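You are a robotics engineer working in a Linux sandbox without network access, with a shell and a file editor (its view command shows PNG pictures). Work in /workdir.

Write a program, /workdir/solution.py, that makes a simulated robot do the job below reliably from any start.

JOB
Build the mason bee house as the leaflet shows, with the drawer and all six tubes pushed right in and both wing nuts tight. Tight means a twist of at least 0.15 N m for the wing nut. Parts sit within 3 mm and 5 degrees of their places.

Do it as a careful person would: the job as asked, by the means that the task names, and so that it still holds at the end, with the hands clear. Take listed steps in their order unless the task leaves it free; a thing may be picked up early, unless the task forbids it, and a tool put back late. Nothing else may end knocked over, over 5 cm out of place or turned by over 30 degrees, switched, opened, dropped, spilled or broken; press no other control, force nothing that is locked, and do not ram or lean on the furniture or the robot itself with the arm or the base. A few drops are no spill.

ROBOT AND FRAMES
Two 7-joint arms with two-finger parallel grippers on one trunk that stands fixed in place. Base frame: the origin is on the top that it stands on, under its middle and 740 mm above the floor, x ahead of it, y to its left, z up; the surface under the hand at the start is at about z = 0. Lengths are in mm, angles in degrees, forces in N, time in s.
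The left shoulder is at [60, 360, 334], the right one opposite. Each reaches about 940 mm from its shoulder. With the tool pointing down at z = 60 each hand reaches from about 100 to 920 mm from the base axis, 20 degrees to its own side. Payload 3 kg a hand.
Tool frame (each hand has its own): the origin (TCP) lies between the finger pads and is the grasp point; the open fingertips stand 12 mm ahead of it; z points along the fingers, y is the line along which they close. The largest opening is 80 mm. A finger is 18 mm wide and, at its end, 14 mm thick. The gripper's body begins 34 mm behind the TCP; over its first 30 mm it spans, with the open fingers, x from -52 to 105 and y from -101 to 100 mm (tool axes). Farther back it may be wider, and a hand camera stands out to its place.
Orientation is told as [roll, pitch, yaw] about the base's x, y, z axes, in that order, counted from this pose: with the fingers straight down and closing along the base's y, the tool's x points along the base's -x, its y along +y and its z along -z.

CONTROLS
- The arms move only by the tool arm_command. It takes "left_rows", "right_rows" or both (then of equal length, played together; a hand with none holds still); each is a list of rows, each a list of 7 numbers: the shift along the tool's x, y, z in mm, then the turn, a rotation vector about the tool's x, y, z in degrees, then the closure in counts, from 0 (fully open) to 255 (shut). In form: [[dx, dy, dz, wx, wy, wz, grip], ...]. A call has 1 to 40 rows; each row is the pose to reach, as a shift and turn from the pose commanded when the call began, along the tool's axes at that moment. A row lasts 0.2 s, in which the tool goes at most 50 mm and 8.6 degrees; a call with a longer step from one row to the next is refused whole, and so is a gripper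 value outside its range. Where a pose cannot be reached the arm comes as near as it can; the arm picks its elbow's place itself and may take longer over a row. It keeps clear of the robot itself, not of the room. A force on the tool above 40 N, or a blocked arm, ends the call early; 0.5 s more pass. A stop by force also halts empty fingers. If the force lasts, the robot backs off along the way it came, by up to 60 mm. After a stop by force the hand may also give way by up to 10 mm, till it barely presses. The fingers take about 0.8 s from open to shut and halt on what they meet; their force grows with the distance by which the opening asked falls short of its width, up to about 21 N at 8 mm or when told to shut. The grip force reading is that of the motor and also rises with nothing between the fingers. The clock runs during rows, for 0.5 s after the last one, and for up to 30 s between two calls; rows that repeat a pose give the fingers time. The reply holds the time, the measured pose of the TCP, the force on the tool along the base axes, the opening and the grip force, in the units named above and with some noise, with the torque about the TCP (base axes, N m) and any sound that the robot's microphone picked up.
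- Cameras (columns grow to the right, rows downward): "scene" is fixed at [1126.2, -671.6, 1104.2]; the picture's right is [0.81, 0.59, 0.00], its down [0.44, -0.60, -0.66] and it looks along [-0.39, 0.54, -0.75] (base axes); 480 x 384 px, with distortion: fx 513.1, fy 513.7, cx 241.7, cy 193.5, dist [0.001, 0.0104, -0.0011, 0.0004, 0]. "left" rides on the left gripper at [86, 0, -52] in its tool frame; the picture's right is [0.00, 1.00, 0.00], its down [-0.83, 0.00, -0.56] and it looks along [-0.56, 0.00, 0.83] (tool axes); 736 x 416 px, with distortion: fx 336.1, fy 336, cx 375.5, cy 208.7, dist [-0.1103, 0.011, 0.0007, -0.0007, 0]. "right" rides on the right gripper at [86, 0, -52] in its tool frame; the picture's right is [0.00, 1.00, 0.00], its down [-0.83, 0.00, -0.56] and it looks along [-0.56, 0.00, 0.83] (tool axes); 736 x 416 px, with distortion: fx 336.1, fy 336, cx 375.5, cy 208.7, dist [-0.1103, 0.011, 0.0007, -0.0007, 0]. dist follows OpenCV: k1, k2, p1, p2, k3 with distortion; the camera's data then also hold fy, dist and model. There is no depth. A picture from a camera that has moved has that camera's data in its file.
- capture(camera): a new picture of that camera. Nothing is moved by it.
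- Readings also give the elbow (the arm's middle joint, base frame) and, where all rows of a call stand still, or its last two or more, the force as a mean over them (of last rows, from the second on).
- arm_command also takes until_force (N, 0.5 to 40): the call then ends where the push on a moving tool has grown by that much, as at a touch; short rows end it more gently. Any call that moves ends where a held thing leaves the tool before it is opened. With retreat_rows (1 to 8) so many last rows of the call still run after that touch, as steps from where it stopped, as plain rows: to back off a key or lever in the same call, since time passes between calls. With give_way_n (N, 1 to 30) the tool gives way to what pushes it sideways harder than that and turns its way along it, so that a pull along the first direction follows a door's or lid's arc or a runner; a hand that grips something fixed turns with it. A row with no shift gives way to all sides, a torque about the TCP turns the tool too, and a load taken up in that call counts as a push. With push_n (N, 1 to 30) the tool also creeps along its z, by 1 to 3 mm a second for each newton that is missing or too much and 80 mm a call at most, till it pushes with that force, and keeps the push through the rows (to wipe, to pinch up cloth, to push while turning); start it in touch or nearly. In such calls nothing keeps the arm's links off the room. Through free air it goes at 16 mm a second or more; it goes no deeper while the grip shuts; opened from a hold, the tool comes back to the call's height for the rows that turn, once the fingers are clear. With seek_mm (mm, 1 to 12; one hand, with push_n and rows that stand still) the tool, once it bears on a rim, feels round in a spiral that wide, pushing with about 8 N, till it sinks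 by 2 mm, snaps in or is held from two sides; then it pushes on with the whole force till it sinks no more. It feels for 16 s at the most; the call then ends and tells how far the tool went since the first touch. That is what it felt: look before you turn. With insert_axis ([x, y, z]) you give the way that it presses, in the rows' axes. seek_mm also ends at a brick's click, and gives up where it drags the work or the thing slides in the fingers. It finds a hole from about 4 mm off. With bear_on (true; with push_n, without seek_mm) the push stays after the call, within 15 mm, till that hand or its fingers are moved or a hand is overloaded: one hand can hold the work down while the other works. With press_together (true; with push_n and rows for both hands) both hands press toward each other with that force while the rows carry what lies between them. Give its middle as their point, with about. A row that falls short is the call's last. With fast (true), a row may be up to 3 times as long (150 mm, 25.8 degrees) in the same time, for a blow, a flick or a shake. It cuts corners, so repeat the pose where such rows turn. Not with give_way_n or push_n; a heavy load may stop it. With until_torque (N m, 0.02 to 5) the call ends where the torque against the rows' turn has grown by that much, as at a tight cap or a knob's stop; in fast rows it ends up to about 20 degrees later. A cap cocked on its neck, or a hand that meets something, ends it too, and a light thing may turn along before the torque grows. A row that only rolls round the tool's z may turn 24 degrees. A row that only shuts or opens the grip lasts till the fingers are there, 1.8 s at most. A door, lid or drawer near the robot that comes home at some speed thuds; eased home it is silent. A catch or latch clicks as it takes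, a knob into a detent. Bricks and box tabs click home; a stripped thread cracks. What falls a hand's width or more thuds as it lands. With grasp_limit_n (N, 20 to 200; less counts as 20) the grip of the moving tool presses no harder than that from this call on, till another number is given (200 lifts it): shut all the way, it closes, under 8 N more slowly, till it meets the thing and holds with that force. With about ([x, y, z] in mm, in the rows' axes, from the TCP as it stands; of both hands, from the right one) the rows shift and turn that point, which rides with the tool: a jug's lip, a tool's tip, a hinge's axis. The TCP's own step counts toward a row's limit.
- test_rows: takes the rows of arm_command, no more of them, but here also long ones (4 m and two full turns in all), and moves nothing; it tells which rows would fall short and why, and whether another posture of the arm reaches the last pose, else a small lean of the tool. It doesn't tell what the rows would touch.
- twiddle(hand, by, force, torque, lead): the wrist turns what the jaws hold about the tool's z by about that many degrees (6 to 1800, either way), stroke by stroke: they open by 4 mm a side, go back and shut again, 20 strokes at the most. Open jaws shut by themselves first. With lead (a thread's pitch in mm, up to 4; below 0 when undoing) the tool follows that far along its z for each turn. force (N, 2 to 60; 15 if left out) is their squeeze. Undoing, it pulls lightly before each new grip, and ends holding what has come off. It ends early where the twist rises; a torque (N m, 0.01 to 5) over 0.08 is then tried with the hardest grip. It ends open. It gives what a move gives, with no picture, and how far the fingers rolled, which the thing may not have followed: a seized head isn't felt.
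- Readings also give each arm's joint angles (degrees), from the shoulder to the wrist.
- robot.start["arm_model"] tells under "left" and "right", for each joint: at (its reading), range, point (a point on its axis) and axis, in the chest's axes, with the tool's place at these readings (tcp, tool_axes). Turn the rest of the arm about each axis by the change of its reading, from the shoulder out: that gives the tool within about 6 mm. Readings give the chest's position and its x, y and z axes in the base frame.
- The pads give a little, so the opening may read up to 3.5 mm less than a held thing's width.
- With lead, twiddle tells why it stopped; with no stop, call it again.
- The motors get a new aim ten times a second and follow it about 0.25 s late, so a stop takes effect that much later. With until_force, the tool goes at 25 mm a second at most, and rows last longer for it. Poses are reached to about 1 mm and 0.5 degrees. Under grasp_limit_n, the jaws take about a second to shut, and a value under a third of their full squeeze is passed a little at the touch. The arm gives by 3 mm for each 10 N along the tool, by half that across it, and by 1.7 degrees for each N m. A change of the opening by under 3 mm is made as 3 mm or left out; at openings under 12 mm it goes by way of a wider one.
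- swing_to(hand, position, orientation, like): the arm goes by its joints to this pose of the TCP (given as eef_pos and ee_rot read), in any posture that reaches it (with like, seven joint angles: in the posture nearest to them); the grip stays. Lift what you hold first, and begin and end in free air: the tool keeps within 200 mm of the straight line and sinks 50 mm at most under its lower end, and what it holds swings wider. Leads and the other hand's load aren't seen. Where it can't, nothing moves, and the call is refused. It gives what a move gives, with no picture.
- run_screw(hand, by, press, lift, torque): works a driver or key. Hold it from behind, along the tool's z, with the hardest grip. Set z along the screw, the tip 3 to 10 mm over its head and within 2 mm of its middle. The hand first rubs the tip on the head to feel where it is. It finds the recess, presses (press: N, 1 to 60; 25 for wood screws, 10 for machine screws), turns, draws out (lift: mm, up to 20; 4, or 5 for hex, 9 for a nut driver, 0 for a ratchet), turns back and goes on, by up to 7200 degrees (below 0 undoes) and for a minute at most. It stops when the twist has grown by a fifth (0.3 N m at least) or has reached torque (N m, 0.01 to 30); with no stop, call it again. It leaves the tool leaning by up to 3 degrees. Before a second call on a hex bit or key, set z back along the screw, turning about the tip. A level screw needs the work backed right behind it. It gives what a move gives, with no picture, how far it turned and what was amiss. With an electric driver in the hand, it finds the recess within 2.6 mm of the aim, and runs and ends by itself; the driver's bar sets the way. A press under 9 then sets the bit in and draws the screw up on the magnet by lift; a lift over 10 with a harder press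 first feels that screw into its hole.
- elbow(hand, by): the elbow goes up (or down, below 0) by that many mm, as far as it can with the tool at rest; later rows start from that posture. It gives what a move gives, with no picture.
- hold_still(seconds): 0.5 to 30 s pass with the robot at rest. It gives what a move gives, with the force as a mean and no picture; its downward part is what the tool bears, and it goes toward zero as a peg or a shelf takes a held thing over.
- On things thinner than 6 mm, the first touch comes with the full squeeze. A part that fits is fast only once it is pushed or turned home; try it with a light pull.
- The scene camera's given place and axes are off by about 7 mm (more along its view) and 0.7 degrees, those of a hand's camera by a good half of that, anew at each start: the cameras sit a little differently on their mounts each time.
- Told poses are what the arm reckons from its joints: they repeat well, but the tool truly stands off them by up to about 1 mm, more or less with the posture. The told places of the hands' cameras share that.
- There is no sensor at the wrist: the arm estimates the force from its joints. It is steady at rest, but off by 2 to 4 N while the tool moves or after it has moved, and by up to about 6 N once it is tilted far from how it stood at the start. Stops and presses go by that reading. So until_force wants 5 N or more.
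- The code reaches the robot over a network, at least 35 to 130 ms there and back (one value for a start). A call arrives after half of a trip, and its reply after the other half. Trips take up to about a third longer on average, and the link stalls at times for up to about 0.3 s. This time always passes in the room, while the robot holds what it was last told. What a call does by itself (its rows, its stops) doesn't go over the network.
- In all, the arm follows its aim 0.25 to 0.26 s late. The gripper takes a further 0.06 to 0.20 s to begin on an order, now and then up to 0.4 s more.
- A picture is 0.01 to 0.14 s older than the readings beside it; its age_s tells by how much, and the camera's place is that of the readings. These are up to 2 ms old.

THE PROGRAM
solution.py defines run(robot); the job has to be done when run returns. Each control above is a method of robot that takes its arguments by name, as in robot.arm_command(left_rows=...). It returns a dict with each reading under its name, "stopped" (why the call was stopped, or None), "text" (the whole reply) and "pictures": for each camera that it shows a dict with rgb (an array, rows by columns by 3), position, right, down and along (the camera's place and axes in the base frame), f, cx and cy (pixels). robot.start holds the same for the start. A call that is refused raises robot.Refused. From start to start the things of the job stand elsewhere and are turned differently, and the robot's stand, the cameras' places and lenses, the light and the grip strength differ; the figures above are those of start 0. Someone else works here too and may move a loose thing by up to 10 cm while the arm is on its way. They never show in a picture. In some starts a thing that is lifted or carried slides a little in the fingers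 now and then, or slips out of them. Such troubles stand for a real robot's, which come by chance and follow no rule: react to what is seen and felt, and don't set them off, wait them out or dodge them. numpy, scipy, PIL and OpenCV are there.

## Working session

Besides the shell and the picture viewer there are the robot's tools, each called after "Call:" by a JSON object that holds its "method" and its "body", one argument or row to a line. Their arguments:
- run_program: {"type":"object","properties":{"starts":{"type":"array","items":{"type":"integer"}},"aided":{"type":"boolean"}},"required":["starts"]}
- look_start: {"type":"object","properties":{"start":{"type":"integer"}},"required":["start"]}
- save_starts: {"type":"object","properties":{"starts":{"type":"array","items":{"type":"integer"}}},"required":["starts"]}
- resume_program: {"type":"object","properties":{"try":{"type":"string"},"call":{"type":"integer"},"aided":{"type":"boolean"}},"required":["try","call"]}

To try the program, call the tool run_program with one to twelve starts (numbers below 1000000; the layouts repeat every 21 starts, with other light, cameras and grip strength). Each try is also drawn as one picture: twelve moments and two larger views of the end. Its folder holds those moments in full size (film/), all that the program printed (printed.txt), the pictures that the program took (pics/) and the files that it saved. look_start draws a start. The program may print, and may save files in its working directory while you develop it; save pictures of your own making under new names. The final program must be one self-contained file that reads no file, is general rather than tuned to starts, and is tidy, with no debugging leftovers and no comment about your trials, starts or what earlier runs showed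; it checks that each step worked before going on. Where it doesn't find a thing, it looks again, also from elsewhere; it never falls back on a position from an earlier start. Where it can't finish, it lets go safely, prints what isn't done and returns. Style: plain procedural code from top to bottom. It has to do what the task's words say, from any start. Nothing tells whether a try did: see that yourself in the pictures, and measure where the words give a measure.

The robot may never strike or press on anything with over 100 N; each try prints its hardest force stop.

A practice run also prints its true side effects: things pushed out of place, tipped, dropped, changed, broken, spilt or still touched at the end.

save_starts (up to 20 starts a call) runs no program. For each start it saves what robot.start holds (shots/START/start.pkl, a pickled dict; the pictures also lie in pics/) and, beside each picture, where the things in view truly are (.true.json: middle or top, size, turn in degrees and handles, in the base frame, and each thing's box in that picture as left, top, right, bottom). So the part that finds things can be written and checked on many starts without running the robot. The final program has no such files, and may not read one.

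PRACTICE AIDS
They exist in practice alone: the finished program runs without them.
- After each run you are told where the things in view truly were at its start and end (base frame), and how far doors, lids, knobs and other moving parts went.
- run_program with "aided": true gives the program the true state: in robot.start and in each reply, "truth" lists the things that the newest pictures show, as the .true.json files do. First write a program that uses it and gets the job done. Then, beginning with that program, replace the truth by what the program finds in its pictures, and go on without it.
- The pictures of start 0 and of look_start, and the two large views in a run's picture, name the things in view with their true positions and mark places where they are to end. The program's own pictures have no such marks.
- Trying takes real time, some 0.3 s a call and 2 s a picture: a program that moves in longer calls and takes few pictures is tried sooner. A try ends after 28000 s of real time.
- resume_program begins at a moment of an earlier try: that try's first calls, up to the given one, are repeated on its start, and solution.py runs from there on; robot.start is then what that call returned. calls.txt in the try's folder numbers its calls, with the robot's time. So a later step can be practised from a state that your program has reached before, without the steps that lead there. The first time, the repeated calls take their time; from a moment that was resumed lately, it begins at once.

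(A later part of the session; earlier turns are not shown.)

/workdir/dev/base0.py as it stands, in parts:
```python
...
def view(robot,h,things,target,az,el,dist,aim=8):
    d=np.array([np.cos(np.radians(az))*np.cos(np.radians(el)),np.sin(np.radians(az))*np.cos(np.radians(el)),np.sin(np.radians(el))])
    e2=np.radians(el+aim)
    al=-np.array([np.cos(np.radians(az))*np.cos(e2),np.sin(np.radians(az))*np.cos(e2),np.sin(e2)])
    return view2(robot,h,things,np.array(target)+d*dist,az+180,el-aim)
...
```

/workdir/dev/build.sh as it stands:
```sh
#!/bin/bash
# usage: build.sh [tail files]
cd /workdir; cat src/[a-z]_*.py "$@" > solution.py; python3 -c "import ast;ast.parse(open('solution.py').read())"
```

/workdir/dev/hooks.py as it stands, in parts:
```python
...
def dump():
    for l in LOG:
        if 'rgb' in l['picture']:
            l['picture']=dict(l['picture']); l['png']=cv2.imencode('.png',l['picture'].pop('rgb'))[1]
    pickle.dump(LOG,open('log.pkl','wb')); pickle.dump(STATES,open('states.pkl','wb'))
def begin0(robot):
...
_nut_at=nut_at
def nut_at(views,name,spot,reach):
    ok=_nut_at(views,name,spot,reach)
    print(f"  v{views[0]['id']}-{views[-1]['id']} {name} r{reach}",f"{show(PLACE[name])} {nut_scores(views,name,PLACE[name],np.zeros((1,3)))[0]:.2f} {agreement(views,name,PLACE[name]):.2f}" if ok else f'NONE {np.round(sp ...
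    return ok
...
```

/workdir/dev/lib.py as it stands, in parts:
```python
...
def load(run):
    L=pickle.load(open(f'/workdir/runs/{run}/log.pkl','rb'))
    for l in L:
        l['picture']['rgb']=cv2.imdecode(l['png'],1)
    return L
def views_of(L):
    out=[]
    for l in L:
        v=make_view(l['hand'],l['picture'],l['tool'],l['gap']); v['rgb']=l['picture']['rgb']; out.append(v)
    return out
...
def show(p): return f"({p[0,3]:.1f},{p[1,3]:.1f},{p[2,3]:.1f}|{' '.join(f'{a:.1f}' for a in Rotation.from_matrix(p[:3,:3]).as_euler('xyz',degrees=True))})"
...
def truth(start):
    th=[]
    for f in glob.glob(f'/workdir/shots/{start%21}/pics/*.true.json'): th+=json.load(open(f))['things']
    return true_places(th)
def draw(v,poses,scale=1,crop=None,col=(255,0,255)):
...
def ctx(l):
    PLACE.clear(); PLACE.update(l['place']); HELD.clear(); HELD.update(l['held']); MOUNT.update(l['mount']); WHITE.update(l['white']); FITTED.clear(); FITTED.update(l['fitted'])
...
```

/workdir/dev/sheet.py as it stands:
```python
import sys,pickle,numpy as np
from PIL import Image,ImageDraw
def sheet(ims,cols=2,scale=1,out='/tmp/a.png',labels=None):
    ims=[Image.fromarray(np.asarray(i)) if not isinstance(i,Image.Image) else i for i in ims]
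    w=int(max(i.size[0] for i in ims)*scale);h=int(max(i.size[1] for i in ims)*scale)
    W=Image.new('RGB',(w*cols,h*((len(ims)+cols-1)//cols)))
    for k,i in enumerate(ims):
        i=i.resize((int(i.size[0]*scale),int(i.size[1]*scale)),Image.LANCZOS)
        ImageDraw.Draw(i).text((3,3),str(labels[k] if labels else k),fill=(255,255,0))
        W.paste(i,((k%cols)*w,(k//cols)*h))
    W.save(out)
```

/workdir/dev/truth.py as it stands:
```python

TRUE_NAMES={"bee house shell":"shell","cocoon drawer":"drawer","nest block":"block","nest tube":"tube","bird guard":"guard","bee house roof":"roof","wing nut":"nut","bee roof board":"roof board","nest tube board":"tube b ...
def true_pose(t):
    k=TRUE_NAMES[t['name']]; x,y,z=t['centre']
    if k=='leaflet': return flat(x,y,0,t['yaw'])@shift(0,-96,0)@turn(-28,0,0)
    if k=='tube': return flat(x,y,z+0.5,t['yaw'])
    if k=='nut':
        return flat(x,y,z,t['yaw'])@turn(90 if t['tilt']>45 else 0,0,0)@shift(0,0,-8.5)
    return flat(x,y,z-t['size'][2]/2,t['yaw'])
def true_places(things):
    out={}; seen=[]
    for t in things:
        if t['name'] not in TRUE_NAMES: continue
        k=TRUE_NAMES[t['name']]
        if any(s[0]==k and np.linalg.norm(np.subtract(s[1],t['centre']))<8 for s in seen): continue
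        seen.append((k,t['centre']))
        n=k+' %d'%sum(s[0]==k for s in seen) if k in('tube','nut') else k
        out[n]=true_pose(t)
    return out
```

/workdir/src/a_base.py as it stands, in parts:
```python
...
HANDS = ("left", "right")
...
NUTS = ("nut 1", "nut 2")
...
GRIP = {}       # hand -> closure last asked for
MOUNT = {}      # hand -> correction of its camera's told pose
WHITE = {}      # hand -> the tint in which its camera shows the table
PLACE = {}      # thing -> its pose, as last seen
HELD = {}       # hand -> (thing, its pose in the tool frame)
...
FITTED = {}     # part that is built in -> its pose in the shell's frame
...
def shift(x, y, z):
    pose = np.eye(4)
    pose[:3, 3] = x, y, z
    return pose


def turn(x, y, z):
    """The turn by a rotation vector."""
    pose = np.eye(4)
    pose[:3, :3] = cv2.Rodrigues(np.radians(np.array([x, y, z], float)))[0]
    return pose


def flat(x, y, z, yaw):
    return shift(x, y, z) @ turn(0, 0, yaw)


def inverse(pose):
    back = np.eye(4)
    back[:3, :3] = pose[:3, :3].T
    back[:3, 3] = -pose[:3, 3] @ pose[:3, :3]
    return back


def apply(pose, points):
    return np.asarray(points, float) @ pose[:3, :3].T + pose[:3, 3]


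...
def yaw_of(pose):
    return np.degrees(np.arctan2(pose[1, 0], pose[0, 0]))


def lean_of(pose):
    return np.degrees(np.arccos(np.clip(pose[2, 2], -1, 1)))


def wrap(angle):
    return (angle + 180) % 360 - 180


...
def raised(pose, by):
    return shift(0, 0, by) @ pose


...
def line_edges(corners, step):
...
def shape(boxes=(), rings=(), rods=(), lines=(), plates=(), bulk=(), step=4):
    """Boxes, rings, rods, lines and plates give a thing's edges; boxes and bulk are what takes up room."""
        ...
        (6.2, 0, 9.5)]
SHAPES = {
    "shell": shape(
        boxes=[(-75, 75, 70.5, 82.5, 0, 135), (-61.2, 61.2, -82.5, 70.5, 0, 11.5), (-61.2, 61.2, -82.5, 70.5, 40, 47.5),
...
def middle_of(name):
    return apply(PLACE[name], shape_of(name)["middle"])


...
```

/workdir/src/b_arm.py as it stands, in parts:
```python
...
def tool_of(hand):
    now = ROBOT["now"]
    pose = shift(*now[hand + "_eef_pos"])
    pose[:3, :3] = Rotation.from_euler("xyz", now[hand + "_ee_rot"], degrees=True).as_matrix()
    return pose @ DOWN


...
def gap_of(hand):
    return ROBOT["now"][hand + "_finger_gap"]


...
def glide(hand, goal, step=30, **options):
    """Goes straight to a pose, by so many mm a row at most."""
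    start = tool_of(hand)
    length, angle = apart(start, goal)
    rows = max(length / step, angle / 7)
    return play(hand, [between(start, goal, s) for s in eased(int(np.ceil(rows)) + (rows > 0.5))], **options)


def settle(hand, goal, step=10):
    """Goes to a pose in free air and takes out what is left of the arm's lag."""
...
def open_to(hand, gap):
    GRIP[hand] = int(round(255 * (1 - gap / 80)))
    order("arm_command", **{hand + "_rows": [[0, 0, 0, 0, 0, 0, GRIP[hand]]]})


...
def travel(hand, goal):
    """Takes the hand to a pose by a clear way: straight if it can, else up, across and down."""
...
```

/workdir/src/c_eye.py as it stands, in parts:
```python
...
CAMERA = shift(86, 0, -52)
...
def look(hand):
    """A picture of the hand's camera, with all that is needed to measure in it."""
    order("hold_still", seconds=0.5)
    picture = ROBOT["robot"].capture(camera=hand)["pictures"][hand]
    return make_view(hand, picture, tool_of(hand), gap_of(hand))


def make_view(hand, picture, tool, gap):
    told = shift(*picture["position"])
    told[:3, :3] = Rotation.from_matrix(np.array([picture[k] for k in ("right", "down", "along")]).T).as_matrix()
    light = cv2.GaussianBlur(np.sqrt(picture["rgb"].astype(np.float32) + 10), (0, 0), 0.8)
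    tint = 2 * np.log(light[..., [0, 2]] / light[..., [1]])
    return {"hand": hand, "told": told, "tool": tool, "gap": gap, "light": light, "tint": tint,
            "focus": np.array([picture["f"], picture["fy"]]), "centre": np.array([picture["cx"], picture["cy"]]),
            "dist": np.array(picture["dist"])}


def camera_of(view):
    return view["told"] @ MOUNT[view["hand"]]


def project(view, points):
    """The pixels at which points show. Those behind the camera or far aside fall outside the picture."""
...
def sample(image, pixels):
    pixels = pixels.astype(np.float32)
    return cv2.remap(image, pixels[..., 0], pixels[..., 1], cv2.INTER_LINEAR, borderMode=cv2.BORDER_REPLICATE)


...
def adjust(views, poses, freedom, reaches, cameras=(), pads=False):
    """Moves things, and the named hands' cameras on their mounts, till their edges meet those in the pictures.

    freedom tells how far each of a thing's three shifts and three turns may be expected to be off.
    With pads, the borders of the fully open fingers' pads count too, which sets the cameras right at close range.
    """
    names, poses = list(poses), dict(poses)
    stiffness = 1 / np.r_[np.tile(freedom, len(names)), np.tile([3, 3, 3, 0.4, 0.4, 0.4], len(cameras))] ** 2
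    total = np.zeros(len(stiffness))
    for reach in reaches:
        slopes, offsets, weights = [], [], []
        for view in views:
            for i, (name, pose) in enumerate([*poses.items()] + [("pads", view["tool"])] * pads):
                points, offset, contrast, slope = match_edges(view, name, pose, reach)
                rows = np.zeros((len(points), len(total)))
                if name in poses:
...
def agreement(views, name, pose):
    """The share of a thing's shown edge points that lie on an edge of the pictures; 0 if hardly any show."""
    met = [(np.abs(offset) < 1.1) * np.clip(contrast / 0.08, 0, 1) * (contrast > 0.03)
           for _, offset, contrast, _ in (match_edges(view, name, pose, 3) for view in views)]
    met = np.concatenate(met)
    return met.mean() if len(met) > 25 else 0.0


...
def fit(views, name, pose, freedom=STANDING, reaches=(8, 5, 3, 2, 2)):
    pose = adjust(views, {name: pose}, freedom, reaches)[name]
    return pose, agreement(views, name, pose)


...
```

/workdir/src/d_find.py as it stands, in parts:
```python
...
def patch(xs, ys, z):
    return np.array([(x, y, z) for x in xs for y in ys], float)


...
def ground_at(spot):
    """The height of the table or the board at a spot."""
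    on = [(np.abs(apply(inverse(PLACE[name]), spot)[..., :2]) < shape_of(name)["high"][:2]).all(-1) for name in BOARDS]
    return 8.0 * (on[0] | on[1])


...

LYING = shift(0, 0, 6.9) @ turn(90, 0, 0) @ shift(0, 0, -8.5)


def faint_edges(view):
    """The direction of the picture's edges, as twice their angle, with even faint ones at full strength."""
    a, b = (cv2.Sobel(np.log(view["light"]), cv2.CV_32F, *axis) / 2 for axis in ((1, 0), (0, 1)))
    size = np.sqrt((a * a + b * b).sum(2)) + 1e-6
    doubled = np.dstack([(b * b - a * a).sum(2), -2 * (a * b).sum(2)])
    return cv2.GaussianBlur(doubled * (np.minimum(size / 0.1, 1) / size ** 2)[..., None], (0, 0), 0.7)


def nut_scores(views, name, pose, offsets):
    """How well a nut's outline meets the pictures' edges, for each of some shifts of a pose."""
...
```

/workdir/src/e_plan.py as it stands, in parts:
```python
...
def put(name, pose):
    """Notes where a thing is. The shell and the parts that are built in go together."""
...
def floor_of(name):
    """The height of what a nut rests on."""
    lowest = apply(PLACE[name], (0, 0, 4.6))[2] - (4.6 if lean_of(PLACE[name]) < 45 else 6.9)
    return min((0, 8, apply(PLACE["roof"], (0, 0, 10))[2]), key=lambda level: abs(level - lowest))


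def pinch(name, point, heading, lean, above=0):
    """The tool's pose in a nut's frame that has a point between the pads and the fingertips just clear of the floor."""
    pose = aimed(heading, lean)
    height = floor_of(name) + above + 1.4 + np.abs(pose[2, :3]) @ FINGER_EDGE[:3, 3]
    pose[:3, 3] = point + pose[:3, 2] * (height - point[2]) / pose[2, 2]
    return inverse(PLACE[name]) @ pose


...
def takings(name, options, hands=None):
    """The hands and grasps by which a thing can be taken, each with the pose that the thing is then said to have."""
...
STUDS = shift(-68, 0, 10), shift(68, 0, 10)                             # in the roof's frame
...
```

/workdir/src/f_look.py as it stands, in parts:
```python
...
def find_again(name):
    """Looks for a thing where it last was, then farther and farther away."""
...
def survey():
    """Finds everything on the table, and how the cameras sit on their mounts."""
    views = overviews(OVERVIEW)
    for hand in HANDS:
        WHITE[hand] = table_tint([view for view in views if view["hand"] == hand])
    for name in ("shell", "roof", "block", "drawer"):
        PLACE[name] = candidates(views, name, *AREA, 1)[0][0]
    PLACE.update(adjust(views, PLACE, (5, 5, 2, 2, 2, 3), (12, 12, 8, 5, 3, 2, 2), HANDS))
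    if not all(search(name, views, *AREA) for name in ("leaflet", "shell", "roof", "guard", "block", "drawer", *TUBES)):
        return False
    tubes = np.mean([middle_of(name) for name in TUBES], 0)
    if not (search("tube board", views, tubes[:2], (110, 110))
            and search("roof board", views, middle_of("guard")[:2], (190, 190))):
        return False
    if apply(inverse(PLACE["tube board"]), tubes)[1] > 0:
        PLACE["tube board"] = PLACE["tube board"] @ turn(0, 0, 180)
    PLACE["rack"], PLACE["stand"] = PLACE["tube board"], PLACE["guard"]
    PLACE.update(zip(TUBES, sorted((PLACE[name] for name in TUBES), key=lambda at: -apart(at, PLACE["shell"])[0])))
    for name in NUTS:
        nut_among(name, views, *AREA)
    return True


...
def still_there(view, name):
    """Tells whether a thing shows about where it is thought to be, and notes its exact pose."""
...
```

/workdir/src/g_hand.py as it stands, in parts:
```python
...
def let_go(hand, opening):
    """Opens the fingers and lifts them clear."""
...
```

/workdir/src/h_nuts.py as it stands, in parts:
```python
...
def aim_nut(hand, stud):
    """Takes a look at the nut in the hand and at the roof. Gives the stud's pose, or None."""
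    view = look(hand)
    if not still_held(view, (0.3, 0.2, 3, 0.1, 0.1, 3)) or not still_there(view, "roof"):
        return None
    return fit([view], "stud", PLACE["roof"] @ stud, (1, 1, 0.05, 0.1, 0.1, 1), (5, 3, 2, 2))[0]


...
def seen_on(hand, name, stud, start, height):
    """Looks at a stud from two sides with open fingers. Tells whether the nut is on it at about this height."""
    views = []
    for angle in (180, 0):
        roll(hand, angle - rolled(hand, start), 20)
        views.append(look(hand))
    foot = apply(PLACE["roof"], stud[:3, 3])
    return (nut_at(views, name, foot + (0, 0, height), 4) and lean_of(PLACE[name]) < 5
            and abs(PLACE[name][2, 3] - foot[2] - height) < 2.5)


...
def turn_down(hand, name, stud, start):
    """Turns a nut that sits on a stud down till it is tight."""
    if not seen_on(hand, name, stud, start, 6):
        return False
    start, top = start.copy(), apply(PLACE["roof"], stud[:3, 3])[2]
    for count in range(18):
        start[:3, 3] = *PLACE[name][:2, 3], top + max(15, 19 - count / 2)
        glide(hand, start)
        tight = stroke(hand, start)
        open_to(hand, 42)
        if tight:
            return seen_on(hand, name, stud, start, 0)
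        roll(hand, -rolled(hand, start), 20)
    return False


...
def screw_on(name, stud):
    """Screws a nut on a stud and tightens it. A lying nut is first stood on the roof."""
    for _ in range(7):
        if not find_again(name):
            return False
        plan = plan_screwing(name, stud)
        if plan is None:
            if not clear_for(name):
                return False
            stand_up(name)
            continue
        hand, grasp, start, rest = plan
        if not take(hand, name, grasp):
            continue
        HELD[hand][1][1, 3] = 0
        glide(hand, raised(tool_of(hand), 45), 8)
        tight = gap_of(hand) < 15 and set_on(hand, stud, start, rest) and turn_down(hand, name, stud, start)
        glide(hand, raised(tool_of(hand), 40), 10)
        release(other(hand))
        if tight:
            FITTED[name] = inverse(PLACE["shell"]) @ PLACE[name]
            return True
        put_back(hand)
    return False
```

```bash
cd /workdir && python3 - <<'E'
def sub(p,a,b,n=1):
    s=open(p).read(); assert a in s,(p,a); open(p,'w').write(s.replace(a,b,n))
sub('src/c_eye.py','''    told = shift(*picture["position"])
    told[:3, :3] = Rotation.from_matrix(np.array([picture[k] for k in ("right", "down", "along")]).T).as_matrix()
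''','')
sub('src/c_eye.py','"hand": hand, "told": told, "tool"','"hand": hand, "tool"')
sub('src/c_eye.py','return view["told"] @ MOUNT[view["hand"]]','return view["tool"] @ CAMERA @ MOUNT[view["hand"]]')
sub('src/a_base.py',"correction of its camera's told pose","correction of its camera's pose on the gripper")
E
grep -n told src/*.py; cat > dev/o_pads.py <<'E'
exec(open('/workdir/dev/lib.py').read())
runs=[f'029_start{s}' for s in (2,7,11,14,16,29)]+['009_start10','009_start9','017_start4']
lines={'side':lambda s,a:[(9,s*a,-5),(9,s*a,8.5)],'rear':lambda s,a:[(7,s*a,-6.5),(-7,s*a,-6.5)],'tip':lambda s,a:[(9,s*42,a),(9,s*48,a)],'far':lambda s,a:[(a,s*42,-6.5),(a,s*47,-6.5)]}
init={'side':49,'rear':47.5,'tip':10,'far':-8}; R={k:[] for k in lines}
for r in runs:
    L=load(r); V=views_of(L[:6]); ctx(L[-1]); P=dict(L[6]['place'] if len(L)>6 else {}); PLACE.clear(); HELD.clear()
    if not P: continue
    PLACE.update({n:P[n] for n in ('shell','roof','block','drawer') if n in P})
    PLACE.update(adjust(V,PLACE,(5,5,2,2,2,3),(5,3,2,2),HANDS));PLACE.update(adjust(V,PLACE,(5,5,2,2,2,3),(3,2,2),HANDS))
    for h in HANDS:
        out=f"{r} {h[0]} {show(MOUNT[h])}"
        for k,f in lines.items():
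          for s in (1,-1):
            best=[]
            for a in np.arange(init[k]-3,init[k]+3.01,0.1):
                t=0
                for v in [v for v in V if v['hand']==h]:
                    P=lambda a: project(v,apply(v['tool'],line_edges(f(s,a),0.7)[0]))
                    I=lambda a: np.log(sample(v['light'],P(a)[None])[0,:,1]).mean()
                    t+=(-1 if k=='far' else 1)*(I(a+.25)-I(a-.25))
                best.append((t,a))
            out+=f" {k[0]}{max(best)[1]:.1f}"; R[k].append(max(best)[1])
        print(out)
for k in R: print(k,np.median(R[k]),np.mean(R[k]),np.std(R[k]))
E
python3 dev/o_pads.py
```

```text
029_start2 l (-1.8,-6.4,1.3|-0.3 -0.4 0.3) s49.7 s48.3 r45.9 r44.8 t11.1 t11.1 f-5.0 f-10.6
029_start2 r (0.4,0.9,-0.3|-0.2 -0.1 -0.2) s48.9 s48.9 r47.1 r47.1 t9.3 t9.2 f-6.4 f-6.5
029_start7 l (-2.8,-0.2,6.9|-0.0 0.1 0.4) s50.3 s48.5 r47.7 r46.0 t9.9 t10.0 f-5.3 f-5.5
029_start7 r (3.4,-2.0,4.9|-0.2 -0.2 0.3) s49.1 s49.2 r47.5 r47.4 t9.1 t9.2 f-6.9 f-6.6
029_start11 l (-0.1,2.7,2.7|-0.0 -0.4 0.2) s49.2 s49.0 r47.7 r47.4 t8.9 t9.1 f-7.2 f-7.3
029_start11 r (4.6,-3.4,5.4|-0.3 0.4 -0.3) s49.7 s48.6 r47.8 r46.9 t9.6 t9.3 f-6.4 f-7.0
029_start14 l (-4.3,2.0,-4.5|0.3 0.3 0.0) s48.6 s48.3 r45.8 r45.7 t9.9 t9.9 f-5.0 f-5.0
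029_start14 r (-3.1,-0.7,2.2|0.2 0.3 0.3) s48.7 s49.4 r44.6 r45.5 t11.3 t11.4 f-5.3 f-5.0
029_start16 l (2.0,-0.0,-0.4|0.3 0.0 0.1) s50.2 s48.7 r47.4 r45.9 t10.3 t10.3 f-5.0 f-5.1
029_start16 r (-1.8,1.2,14.0|0.3 0.0 -0.1) s49.2 s49.3 r48.2 r48.3 t8.8 t8.7 f-5.1 f-5.6
029_start29 l (3.2,0.5,1.6|0.1 0.4 -0.1) s49.9 s49.0 r48.0 r46.8 t9.4 t9.7 f-6.4 f-6.2
029_start29 r (-2.2,2.6,2.0|-0.2 0.5 0.4) s49.4 s48.9 r47.6 r47.2 t9.2 t9.2 f-6.9 f-6.9
009_start10 l (-3.2,-4.9,4.7|-0.1 0.3 -0.1) s50.4 s48.5 r47.2 r45.5 t10.6 t10.6 f-5.0 f-5.0
009_start10 r (0.7,2.5,0.1|-0.5 -0.0 -0.0) s49.5 s48.4 r47.7 r46.7 t9.4 t9.0 f-6.3 f-6.9
009_start9 l (-2.1,2.0,5.0|-0.2 -0.4 0.1) s50.1 s47.9 r47.7 r45.6 t9.6 t9.8 f-5.6 f-5.7
009_start9 r (0.8,4.5,1.1|0.1 0.0 -0.0) s49.3 s49.1 r47.5 r47.2 t9.3 t9.3 f-6.7 f-6.7
017_start4 l (1.5,1.6,3.8|0.1 0.1 0.1) s49.6 s48.9 r47.9 r47.2 t9.1 t9.2 f-6.7 f-7.0
017_start4 r (-0.0,1.2,-1.1|-0.7 0.0 0.3) s49.4 s48.6 r47.4 r46.6 t9.5 t9.2 f-6.1 f-6.2
side 49.100000000000044 49.13055555555561 0.5924616464119393
rear 47.20000000000004 46.90277777777782 0.9543718443478812
tip 9.399999999999991 9.680555555555545 0.7132941751107392
far -6.250000000000017 -6.169444444444462 1.0736281801144165
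```

```bash
cd /workdir && python3 - <<'E'
def sub(p,a,b,n=1):
    s=open(p).read(); assert a in s,(p,a); open(p,'w').write(s.replace(a,b,n))
sub('src/a_base.py','''SHAPES = {
''','''PAD = [((9, 49.15, -5), (9, 49.15, 8)), ((9, 42.5, 9.25), (9, 48, 9.25)),
       ((6, 47.4, -6.5), (-5, 47.4, -6.5)), ((-6.75, 42, -6.5), (-6.75, 46.5, -6.5))]
SHAPES = {
    "pads": shape(lines=[np.multiply(line, (1, side, 1)) for line in PAD for side in (-1, 1)],
                  bulk=[(-9, 9, -49, 49, -7, 9)], step=0.6),
''')
sub('src/f_look.py','''    PLACE.update(adjust(views, PLACE, (5, 5, 2, 2, 2, 3), (12, 12, 8, 5, 3, 2, 2), HANDS))
''','''    PLACE.update(adjust(views, PLACE, (5, 5, 2, 2, 2, 3), (12, 12, 8, 5, 3, 2, 2), HANDS))
    PLACE.update(adjust(views, PLACE, (5, 5, 2, 2, 2, 3), (8, 8, 5, 3, 2, 2), HANDS, pads=True))
''')
sub('src/c_eye.py',"[3, 3, 3, 0.4, 0.4, 0.4]","[4, 4, 7, 0.4, 0.4, 0.4]")
E
cat > dev/o_pads.py <<'E'
exec(open('/workdir/dev/lib.py').read())
runs=[f'029_start{s}' for s in (2,7,11,14,16,29)]+['009_start10','009_start9','017_start4']
for r in runs:
    L=load(r); V=views_of(L[:6]); ctx(L[-1]); P=dict(L[6]['place']); PLACE.clear(); HELD.clear(); T=truth(int(r.split('start')[1]))
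    PLACE.update({n:P[n] for n in ('shell','roof','block','drawer') if n in P})
    for pads,re in ((False,(5,3,2,2)),(True,(8,8,5,3,2,2))):
        PLACE.update(adjust(V,PLACE,(5,5,2,2,2,3),re,HANDS,pads))
        print(r[4:],*[show(MOUNT[h]) for h in HANDS],np.round([agreement([v],'pads',v['tool']) for v in V[::3]],2),'%.2f'%np.mean([agreement(V,n,PLACE[n]) for n in PLACE]),np.round(np.mean([PLACE[n][:3,3]-T[n][:3,3] for n in PLACE if n in T],0),1))
M=dict(MOUNT); print(repr(M['right']))
L=load('030_start4'); ctx(L[8]); MOUNT.update(M); V=views_of(L[8:10]); foot=apply(PLACE['roof'],STUDS[0][:3,3])
for h in (3,4,5,6):
    ok=nut_at(V,'nut 1',foot+(0,0,h),4); print(h,ok,show(PLACE['nut 1']),nut_scores(V,'nut 1',PLACE['nut 1'],np.zeros((1,3))),agreement(V,'nut 1',PLACE['nut 1']))
ims=[draw(v,{'nut 1':PLACE['nut 1']},scale=4,crop=(320,280,110,130)) for v in V]
ims.append(draw(views_of(L[0:1])[0],{'pads':L[0]['tool']},scale=4,crop=(160,280,110,130)))
for i in (6,7):
    ctx(L[i]); MOUNT.update(M); v=views_of([L[i]])[0]; still_there(v,'roof'); print(show(PLACE['roof']), show(fit([v], "stud", PLACE["roof"] @ STUDS[0], (1, 1, 0.05, 0.1, 0.1, 1), (5, 3, 2, 2))[0]))
sheet(ims,3)
E
python3 dev/o_pads.py
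```

```text
start2 (-1.8,-6.5,1.4|-0.3 -0.4 0.3) (0.4,0.9,-0.3|-0.2 -0.1 -0.2) [0. 1.] 0.90 [-0.4 -0.3 -0. ]
start2 (-2.7,-5.3,-0.3|-0.2 -0.3 0.3) (0.4,0.8,-0.5|-0.3 -0.1 -0.2) [1. 1.] 0.90 [-0.4 -0.5  0.7]
start7 (-2.8,-0.3,6.9|-0.0 0.1 0.4) (3.4,-2.0,5.0|-0.2 -0.2 0.3) [0.15 1.  ] 0.89 [-0.2  0.2  0.5]
start7 (-4.0,0.6,6.8|0.1 0.2 0.4) (3.4,-2.0,5.1|-0.2 -0.2 0.3) [1. 1.] 0.89 [-0.1  0.1  0.5]
start11 (-0.1,2.7,2.6|-0.0 -0.4 0.2) (4.6,-3.4,5.4|-0.3 0.4 -0.3) [0.75 0.44] 0.89 [ 1.3 -0.2  0.5]
start11 (-0.3,2.6,2.9|-0.1 -0.4 0.2) (4.0,-3.3,5.5|-0.3 0.5 -0.3) [1. 1.] 0.90 [ 1.2 -0.2  0.6]
start14 (-4.3,2.1,-4.8|0.3 0.3 0.0) (-3.1,-0.7,2.0|0.2 0.3 0.3) [0.02 0.25] 0.90 [ 0.3 -0.6 -0.7]
start14 (-4.7,2.0,-6.5|0.3 0.3 0.0) (-2.7,0.7,0.3|0.3 0.3 0.3) [1. 1.] 0.90 [ 0.3 -0.6  0.8]
start16 (2.0,-0.0,-0.4|0.3 0.0 0.1) (-1.8,1.2,13.9|0.3 0.0 -0.1) [0.2  0.44] 0.90 [ 1.  -0.4  1.2]
start16 (1.0,1.1,-0.7|0.5 0.2 0.1) (-1.8,1.0,14.6|0.3 0.0 -0.0) [1. 1.] 0.90 [ 1.  -0.4  0.8]
start29 (3.2,0.5,1.4|0.1 0.4 -0.1) (-2.2,2.6,1.8|-0.2 0.5 0.4) [0.54 0.91] 0.90 [ 0.8 -0.   0.2]
start29 (2.5,1.0,1.9|0.2 0.5 -0.1) (-2.4,2.7,2.1|-0.2 0.5 0.4) [1. 1.] 0.90 [ 0.7  0.  -0.1]
start10 (-3.1,-4.8,4.7|-0.1 0.3 -0.1) (0.7,2.5,0.2|-0.5 -0.0 -0.0) [0.2  0.45] 0.87 [-0.9 -0.2  0.1]
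start10 (-4.4,-3.6,4.2|0.0 0.5 -0.1) (0.0,2.4,-0.1|-0.5 0.0 0.0) [1. 1.] 0.87 [-0.8 -0.2  0.6]
start9 (-2.1,2.0,5.0|-0.2 -0.4 0.1) (0.9,4.5,1.1|0.1 0.0 -0.0) [0.18 0.94] 0.91 [-0.7  0.2  0.1]
start9 (-3.5,2.4,4.4|-0.1 -0.2 0.1) (0.7,4.7,1.2|0.2 0.1 -0.0) [1.   0.94] 0.91 [-0.7  0.2  0.2]
start4 (1.5,1.6,3.9|0.1 0.1 0.1) (-0.0,1.2,-1.0|-0.7 -0.0 0.3) [0.65 0.61] 0.90 [-0.6  0.1  0.7]
start4 (1.2,1.8,4.1|0.1 0.1 0.1) (-0.5,1.3,-1.4|-0.7 0.0 0.3) [1. 1.] 0.90 [-0.7  0.   0.8]
array([[ 9.99982415e-01, -5.88301025e-03,  7.47594496e-04,
        -5.19793404e-01],
       [ 5.87340868e-03,  9.99907657e-01,  1.22547776e-02,
         1.25678909e+00],
       [-8.19620444e-04, -1.22501712e-02,  9.99924628e-01,
        -1.41659474e+00],
       [ 0.00000000e+00,  0.00000000e+00,  0.00000000e+00,
         1.00000000e+00]])
3 True (537.2,0.5,151.9|0.1 -0.0 120.6) [0.39017112] 0.64559823
4 True (535.6,4.2,152.2|-0.1 -0.0 120.6) [0.39031322] 0.58966887
5 True (536.3,2.4,153.4|0.1 -0.0 120.8) [0.52463274] 0.7658312
6 True (536.3,2.4,153.4|0.1 -0.0 120.8) [0.52592957] 0.76736164
(528.2,70.4,137.5|-0.0 0.0 96.4) (535.7,1.5,147.5|0.0 0.0 96.4)
(527.6,69.8,137.6|-0.5 0.3 96.2) (535.8,1.3,148.0|-0.5 0.3 96.2)
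```

View /tmp/a.png

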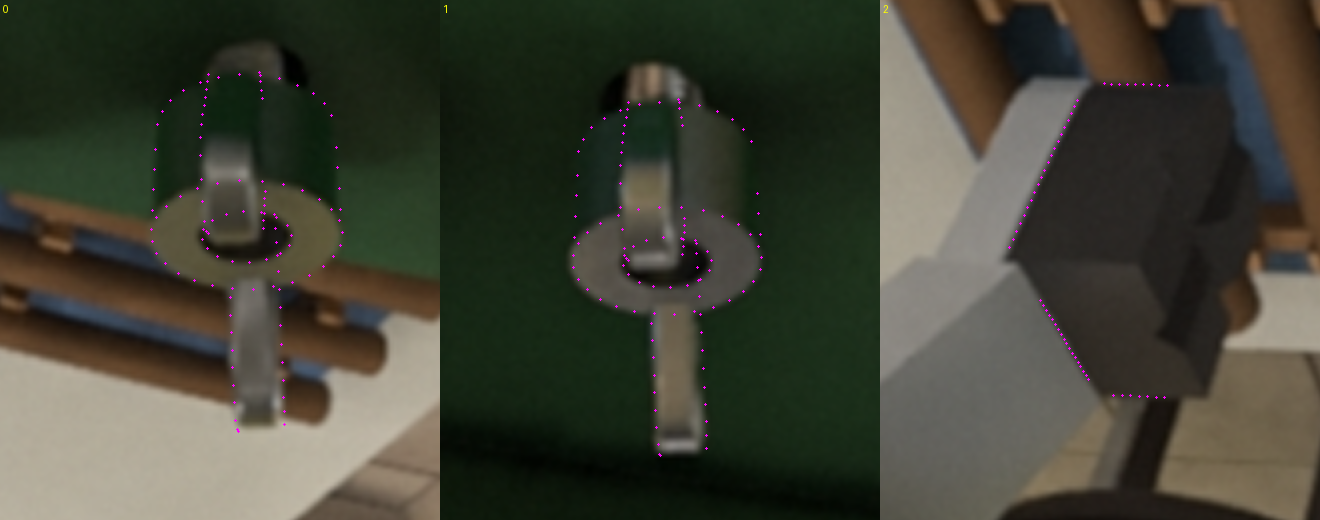

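```bash
cd /workdir && python3 - <<'E'
def sub(p,a,b,n=1):
    s=open(p).read(); assert a in s,(p,a); open(p,'w').write(s.replace(a,b,n))
s=open('src/d_find.py').read()
i=s.index("def nut_at")
s=s[:i]+'''def nut_at(views, name, spot, reach, rises=(0,)):
    """Looks whether a nut stands or lies near a spot, or some heights above it, and if so notes its pose."""
    for view in views:
        view["faint"] = faint_edges(view)
    steps = np.linspace(-reach, reach, min(2 * reach + 1, 101))
    offsets = np.vstack([patch(steps, steps, z) for z in rises])
    for twin in set(NUTS) & set(PLACE) - {name}:
        offsets = offsets[np.linalg.norm(spot + offsets - middle_of(twin), axis=1) > 16]
    if spot[2] < 20:
        grounds = [ground_at(spot + offsets + (x, y, 0)) for x in (-12, 12) for y in (-12, 12)]
        offsets = np.vstack([offsets[(np.min(grounds, 0) <= z) & (np.max(grounds, 0) >= z)] + (0, 0, z - spot[2])
                             for z in (0, 4, 8)])
    fits = []
    for stance, period, freedom in STANCES:
        starts = []
        for yaw in range(0, period, 10):
            scores = nut_scores(views, name, flat(*spot, yaw) @ stance, offsets)
            starts.append((scores.max(), flat(*spot + offsets[scores.argmax()], yaw) @ stance))
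        for _, start in sorted(starts, key=lambda entry: -entry[0])[:4]:
            pose = adjust(views, {name: start}, freedom, (3, 2, 2))[name]
            fits.append((nut_scores(views, name, pose, np.zeros((1, 3)))[0] * agreement(views, name, pose), pose))
    score, pose = max(fits, key=lambda entry: entry[0])
    if score > 0.17:
        put(name, pose)
    return score > 0.17
'''
s=s.replace('''shift(0, 0, -8.5)

''','''shift(0, 0, -8.5)
# how a nut can rest: upright, lying or on its wings; the turn after which it looks the same; its freedom
STANCES = [(np.eye(4), 180, (2, 2, 1, 0.3, 0.3, 8)), (LYING, 360, (2, 1.5, 2, 1.5, 8, 10)),
           (shift(0, 0, 17) @ turn(180, 0, 0), 180, (2, 2, 1, 0.3, 0.3, 8))]

''',1)
open('src/d_find.py','w').write(s)
sub('src/e_plan.py','''    lowest = apply(PLACE[name], (0, 0, 4.6))[2] - (4.6 if lean_of(PLACE[name]) < 45 else 6.9)
''','''    lowest = apply(PLACE[name], (0, 0, 8.5))[2] - 7.5
''')
sub('src/h_nuts.py','''    return (nut_at(views, name, foot + (0, 0, height), 4) and lean_of(PLACE[name]) < 5
            and abs(PLACE[name][2, 3] - foot[2] - height) < 2.5)''','''    return (nut_at(views, name, foot, 3, range(-2, 10)) and lean_of(PLACE[name]) < 5
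            and PLACE[name][2, 3] - foot[2] < height)''')
sub('src/h_nuts.py',"is on it at about this height.","is on it, below this height.")
sub('src/h_nuts.py',"stud, start, 6):","stud, start, 9):")
sub('src/h_nuts.py',"stud, start, 0)","stud, start, 2)")
sub('src/h_nuts.py',"        HELD[hand][1][1, 3] = 0\n","")
sub('src/h_nuts.py',"(0.3, 0.2, 3, 0.1, 0.1, 3)","(0.3, 2, 3, 0.1, 0.1, 3)")
sub('dev/hooks.py',"def nut_at(views,name,spot,reach):\n    ok=_nut_at(views,name,spot,reach)","def nut_at(views,name,spot,reach,*a):\n    ok=_nut_at(views,name,spot,reach,*a)")
open('dev/t8.py','w').write('''
def recal():
    for h,m in (('left',(1.2,1.8,4.1,.1,.1,.1)),('right',(-.52,1.26,-1.42,-.702,.045,.337))): MOUNT[h]=shift(*m[:3])@turn(*m[3:])
def run(robot):
    tag=begin0(robot); recal()
    try:
        PLACE['nut 1']=flat(500,-105,8,90); PLACE['nut 2']=flat(443,-112,8,-124)@LYING
        FITTED['roof']=inverse(PLACE['shell'])@PLACE['roof']; n='nut 2'; h='right'
        for kind,tilt in ((90,0),(0,18),(90,-18),(45,18),(0,18),(135,18),(90,18),(25,0)):
            if not find_again(n): break
            P=PLACE[n]; yaw=yaw_of(P); mid=apply(P,(0,0,13 if kind==90 else 7.5))
            G=[(pinch(n,mid,yaw+kind+s+d,ln),12,42) for d in (0,10,-10,20,-20) for ln in (0,-10,-22) for s in (0,180)]
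            t=next(takings(n,G,[h]),None)
            if t is None: print('no grasp',kind); continue
            g=t[1]; open_to(h,42); travel(h,raised(P@g[0],55)); still_there(look(h),n); goal=PLACE[n]@g[0]
            settle(h,raised(goal,28)); glide(h,goal,4,until_force=12); glide(h,raised(goal,-4),1,until_force=7); z=tool_of(h)[2,3]
            a=look(h); open_to(h,0); g1=gap_of(h); glide(h,raised(tool_of(h),20),8); look(h)
            print(kind,'rel',round(wrap(yaw_of(goal)-yaw)),'lean %.0f'%(180-lean_of(goal)),'goal z %.1f touch %.1f'%(goal[2,3],z),'gap',g1,gap_of(h),'v',a['id'])
            HELD[h]=n,inverse(goal)@PLACE.pop(n)
            d=flat(470,-170,8,yaw_of(P))@shift(*-P[:3,3]*0)@np.eye(4); tgt=tool_of(h); tgt[:2,3]=500,-178
            glide(h,tgt); axis=P[:3,2]*(1,1,0)
            glide(h,shift(*tgt[:3,3]-(0,0,12))@turn(*axis*tilt)@shift(*-tgt[:3,3])@tgt,4,until_force=7); let_go(h,42)
            PLACE[n]=flat(500,-178,8,0)
    finally: dump()
''')
E
dev/build.sh dev/hooks.py dev/t8.py
```

```text
(no output)
```

Call:
{"method": "resume_program", "body": {
  "try": "017_start4",
  "call": 73
}}

```text
start 4: the program ran to its end; ended at 324 s after 148 calls; force stops 0; side effects: none; picture: runs/031_start4/film.png
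truly, at the start (base frame, mm): bee house shell middle [522.0, 69.0, 78.0], turned 96.0 degrees; cocoon drawer middle [649.0, 275.0, 21.0], turned 90.0 degrees; nest block middle [397.0, -260.0, 50.0], turned -66.0 degrees; nest tube middle [633.0, -255.0, 22.0], turned 90.0 degrees; nest tube middle [633.0, -223.0, 22.0], turned 90.0 degrees; nest tube middle [633.0, -191.0, 22.0], turned 90.0 degrees; nest tube middle [633.0, -159.0, 22.0], turned 90.0 degrees; nest tube middle [633.0, -127.0, 22.0], turned 90.0 degrees; nest tube middle [633.0, -95.0, 22.0], turned 90.0 degrees; bird guard middle [595.0, 410.0, 52.0], turned -180.0 degrees; bee house roof middle [484.0, 285.0, 22.0], turned 90.0 degrees; wing nut middle [500.0, -105.0, 16.0], turned 90.0 degrees; wing nut middle [443.0, -112.0, 15.0], turned -124.0 degrees; bee roof board middle [545.0, 310.0, 13.0], turned 90.0 degrees; nest tube board middle [545.0, -175.0, 11.0], turned 90.0 degrees; bee house leaflet middle [206.0, -6.0, 133.0], turned 88.0 degrees
truly, at the end (base frame, mm): bee house shell middle [522.0, 69.0, 78.0], turned 96.0 degrees; cocoon drawer middle [649.0, 275.0, 21.0], turned 90.0 degrees; nest block middle [404.0, -266.0, 50.0], turned -74.0 degrees; nest tube middle [635.0, -254.0, 22.0], turned 91.0 degrees; nest tube middle [634.0, -222.0, 22.0], turned 91.0 degrees; nest tube middle [634.0, -190.0, 22.0], turned 91.0 degrees; nest tube middle [634.0, -158.0, 22.0], turned 91.0 degrees; nest tube middle [633.0, -126.0, 22.0], turned 91.0 degrees; nest tube middle [633.0, -94.0, 22.0], turned 91.0 degrees; bird guard middle [595.0, 410.0, 52.0], turned -180.0 degrees; bee house roof middle [529.0, 70.0, 150.0], turned 96.0 degrees; wing nut middle [500.0, -106.0, 16.0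], turned 91.0 degrees; wing nut middle [501.0, -180.0, 15.0], turned -122.0 degrees; nest tube board middle [546.0, -175.0, 11.0], turned 91.0 degrees; bee house leaflet middle [206.0, -6.0, 133.0], turned 88.0 degrees
resumed roof /workdir/runs/017_start4/states.pkl
  v0-1 nut 2 r25 (449.3,-116.6,15.8|89.8 -1.0 -124.4) 0.61 0.70
find_again(nut 2) -> True c83
  v2 nut 2 (-0.2,-0.1,-0.0|-0.0 0.9 0.1) 0.75
  STOP c95 right [439.2, -109.2, 20.9] F[-1.0, 0.1, 0.9] stopped in row 5 (right hand): the force on the tool changed by as muc
90 rel 71 lean 0 goal z 21.3 touch 20.9 gap 12.8 12.8 v 3
  STOP c103 right [499.8, -178.3, 40.4] F[-0.9, -0.2, 1.1] stopped in row 3 (right hand): the force on the tool changed by as muc
  v5-6 nut 2 r25 (477.3,-182.6,15.5|89.7 -19.0 107.7) 0.58 0.63
find_again(nut 2) -> True c112
no grasp 0
  v7-8 nut 2 r25 (477.1,-182.4,15.8|90.5 -17.6 106.6) 0.59 0.64
find_again(nut 2) -> True c119
  v9 nut 2 (-0.3,-0.1,0.5|-0.0 0.2 0.1) 0.66
  STOP c131 right [489.5, -178.9, 21.1] F[0.5, -0.5, 1.0] stopped in row 5 (right hand): the force on the tool changed by as muc
90 rel -90 lean 0 goal z 21.2 touch 21.1 gap 30.7 30.7 v 10
  v12-13 nut 2 r25 (490.4,-181.2,15.7|90.2 -17.1 100.0) 0.55 0.63
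find_again(nut 2) -> True c149
no grasp 45
  v14-15 nut 2 r25 (490.3,-181.7,15.2|90.0 -19.7 101.0) 0.57 0.67
find_again(nut 2) -> True c156
no grasp 0
  v16-17 nut 2 r25 (490.3,-181.7,15.1|90.4 -18.5 100.7) 0.59 0.64
find_again(nut 2) -> True c163
  v18 nut 2 (-0.3,-0.0,-0.3|-0.0 -2.4 0.0) 0.67
  STOP c175 right [498.9, -180.4, 22.6] F[0.8, 0.9, -0.4] stopped in row 5 (right hand): the force on the tool changed by as muc
135 rel -47 lean 11 goal z 22.6 touch 22.6 gap 12.0 12.0 v 19
travel(right) -> False c186
  v21-22 nut 2 r25 (498.6,-165.1,15.3|89.9 -17.2 29.7) 0.58 0.66
find_again(nut 2) -> True c192
no grasp 90
  v23-24 nut 2 r25 (498.4,-165.2,15.8|90.6 -9.0 29.5) 0.61 0.70
find_again(nut 2) -> True c199
  v25 nut 2 (0.2,-0.0,0.1|-0.0 2.6 0.0) 0.51
  STOP c211 right [503.7, -171.1, 22.7] F[0.0, -0.7, 1.0] stopped in row 5 (right hand): the force on the tool changed by as muc
25 rel 27 lean 10 goal z 22.8 touch 22.7 gap 14.7 14.7 v 26
```

```bash
cd /workdir && cat > /tmp/v.py <<'E'
exec(open('/workdir/dev/lib.py').read())
L=load('031_start4'); ids=[3,4,10,11,19,20,26,27]
sheet([draw(views_of([L[i]])[0],{},scale=2,crop=(275,255,200,150)) for i in ids],4,labels=ids)
E
python3 /tmp/v.py
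```

```text
(no output)
```

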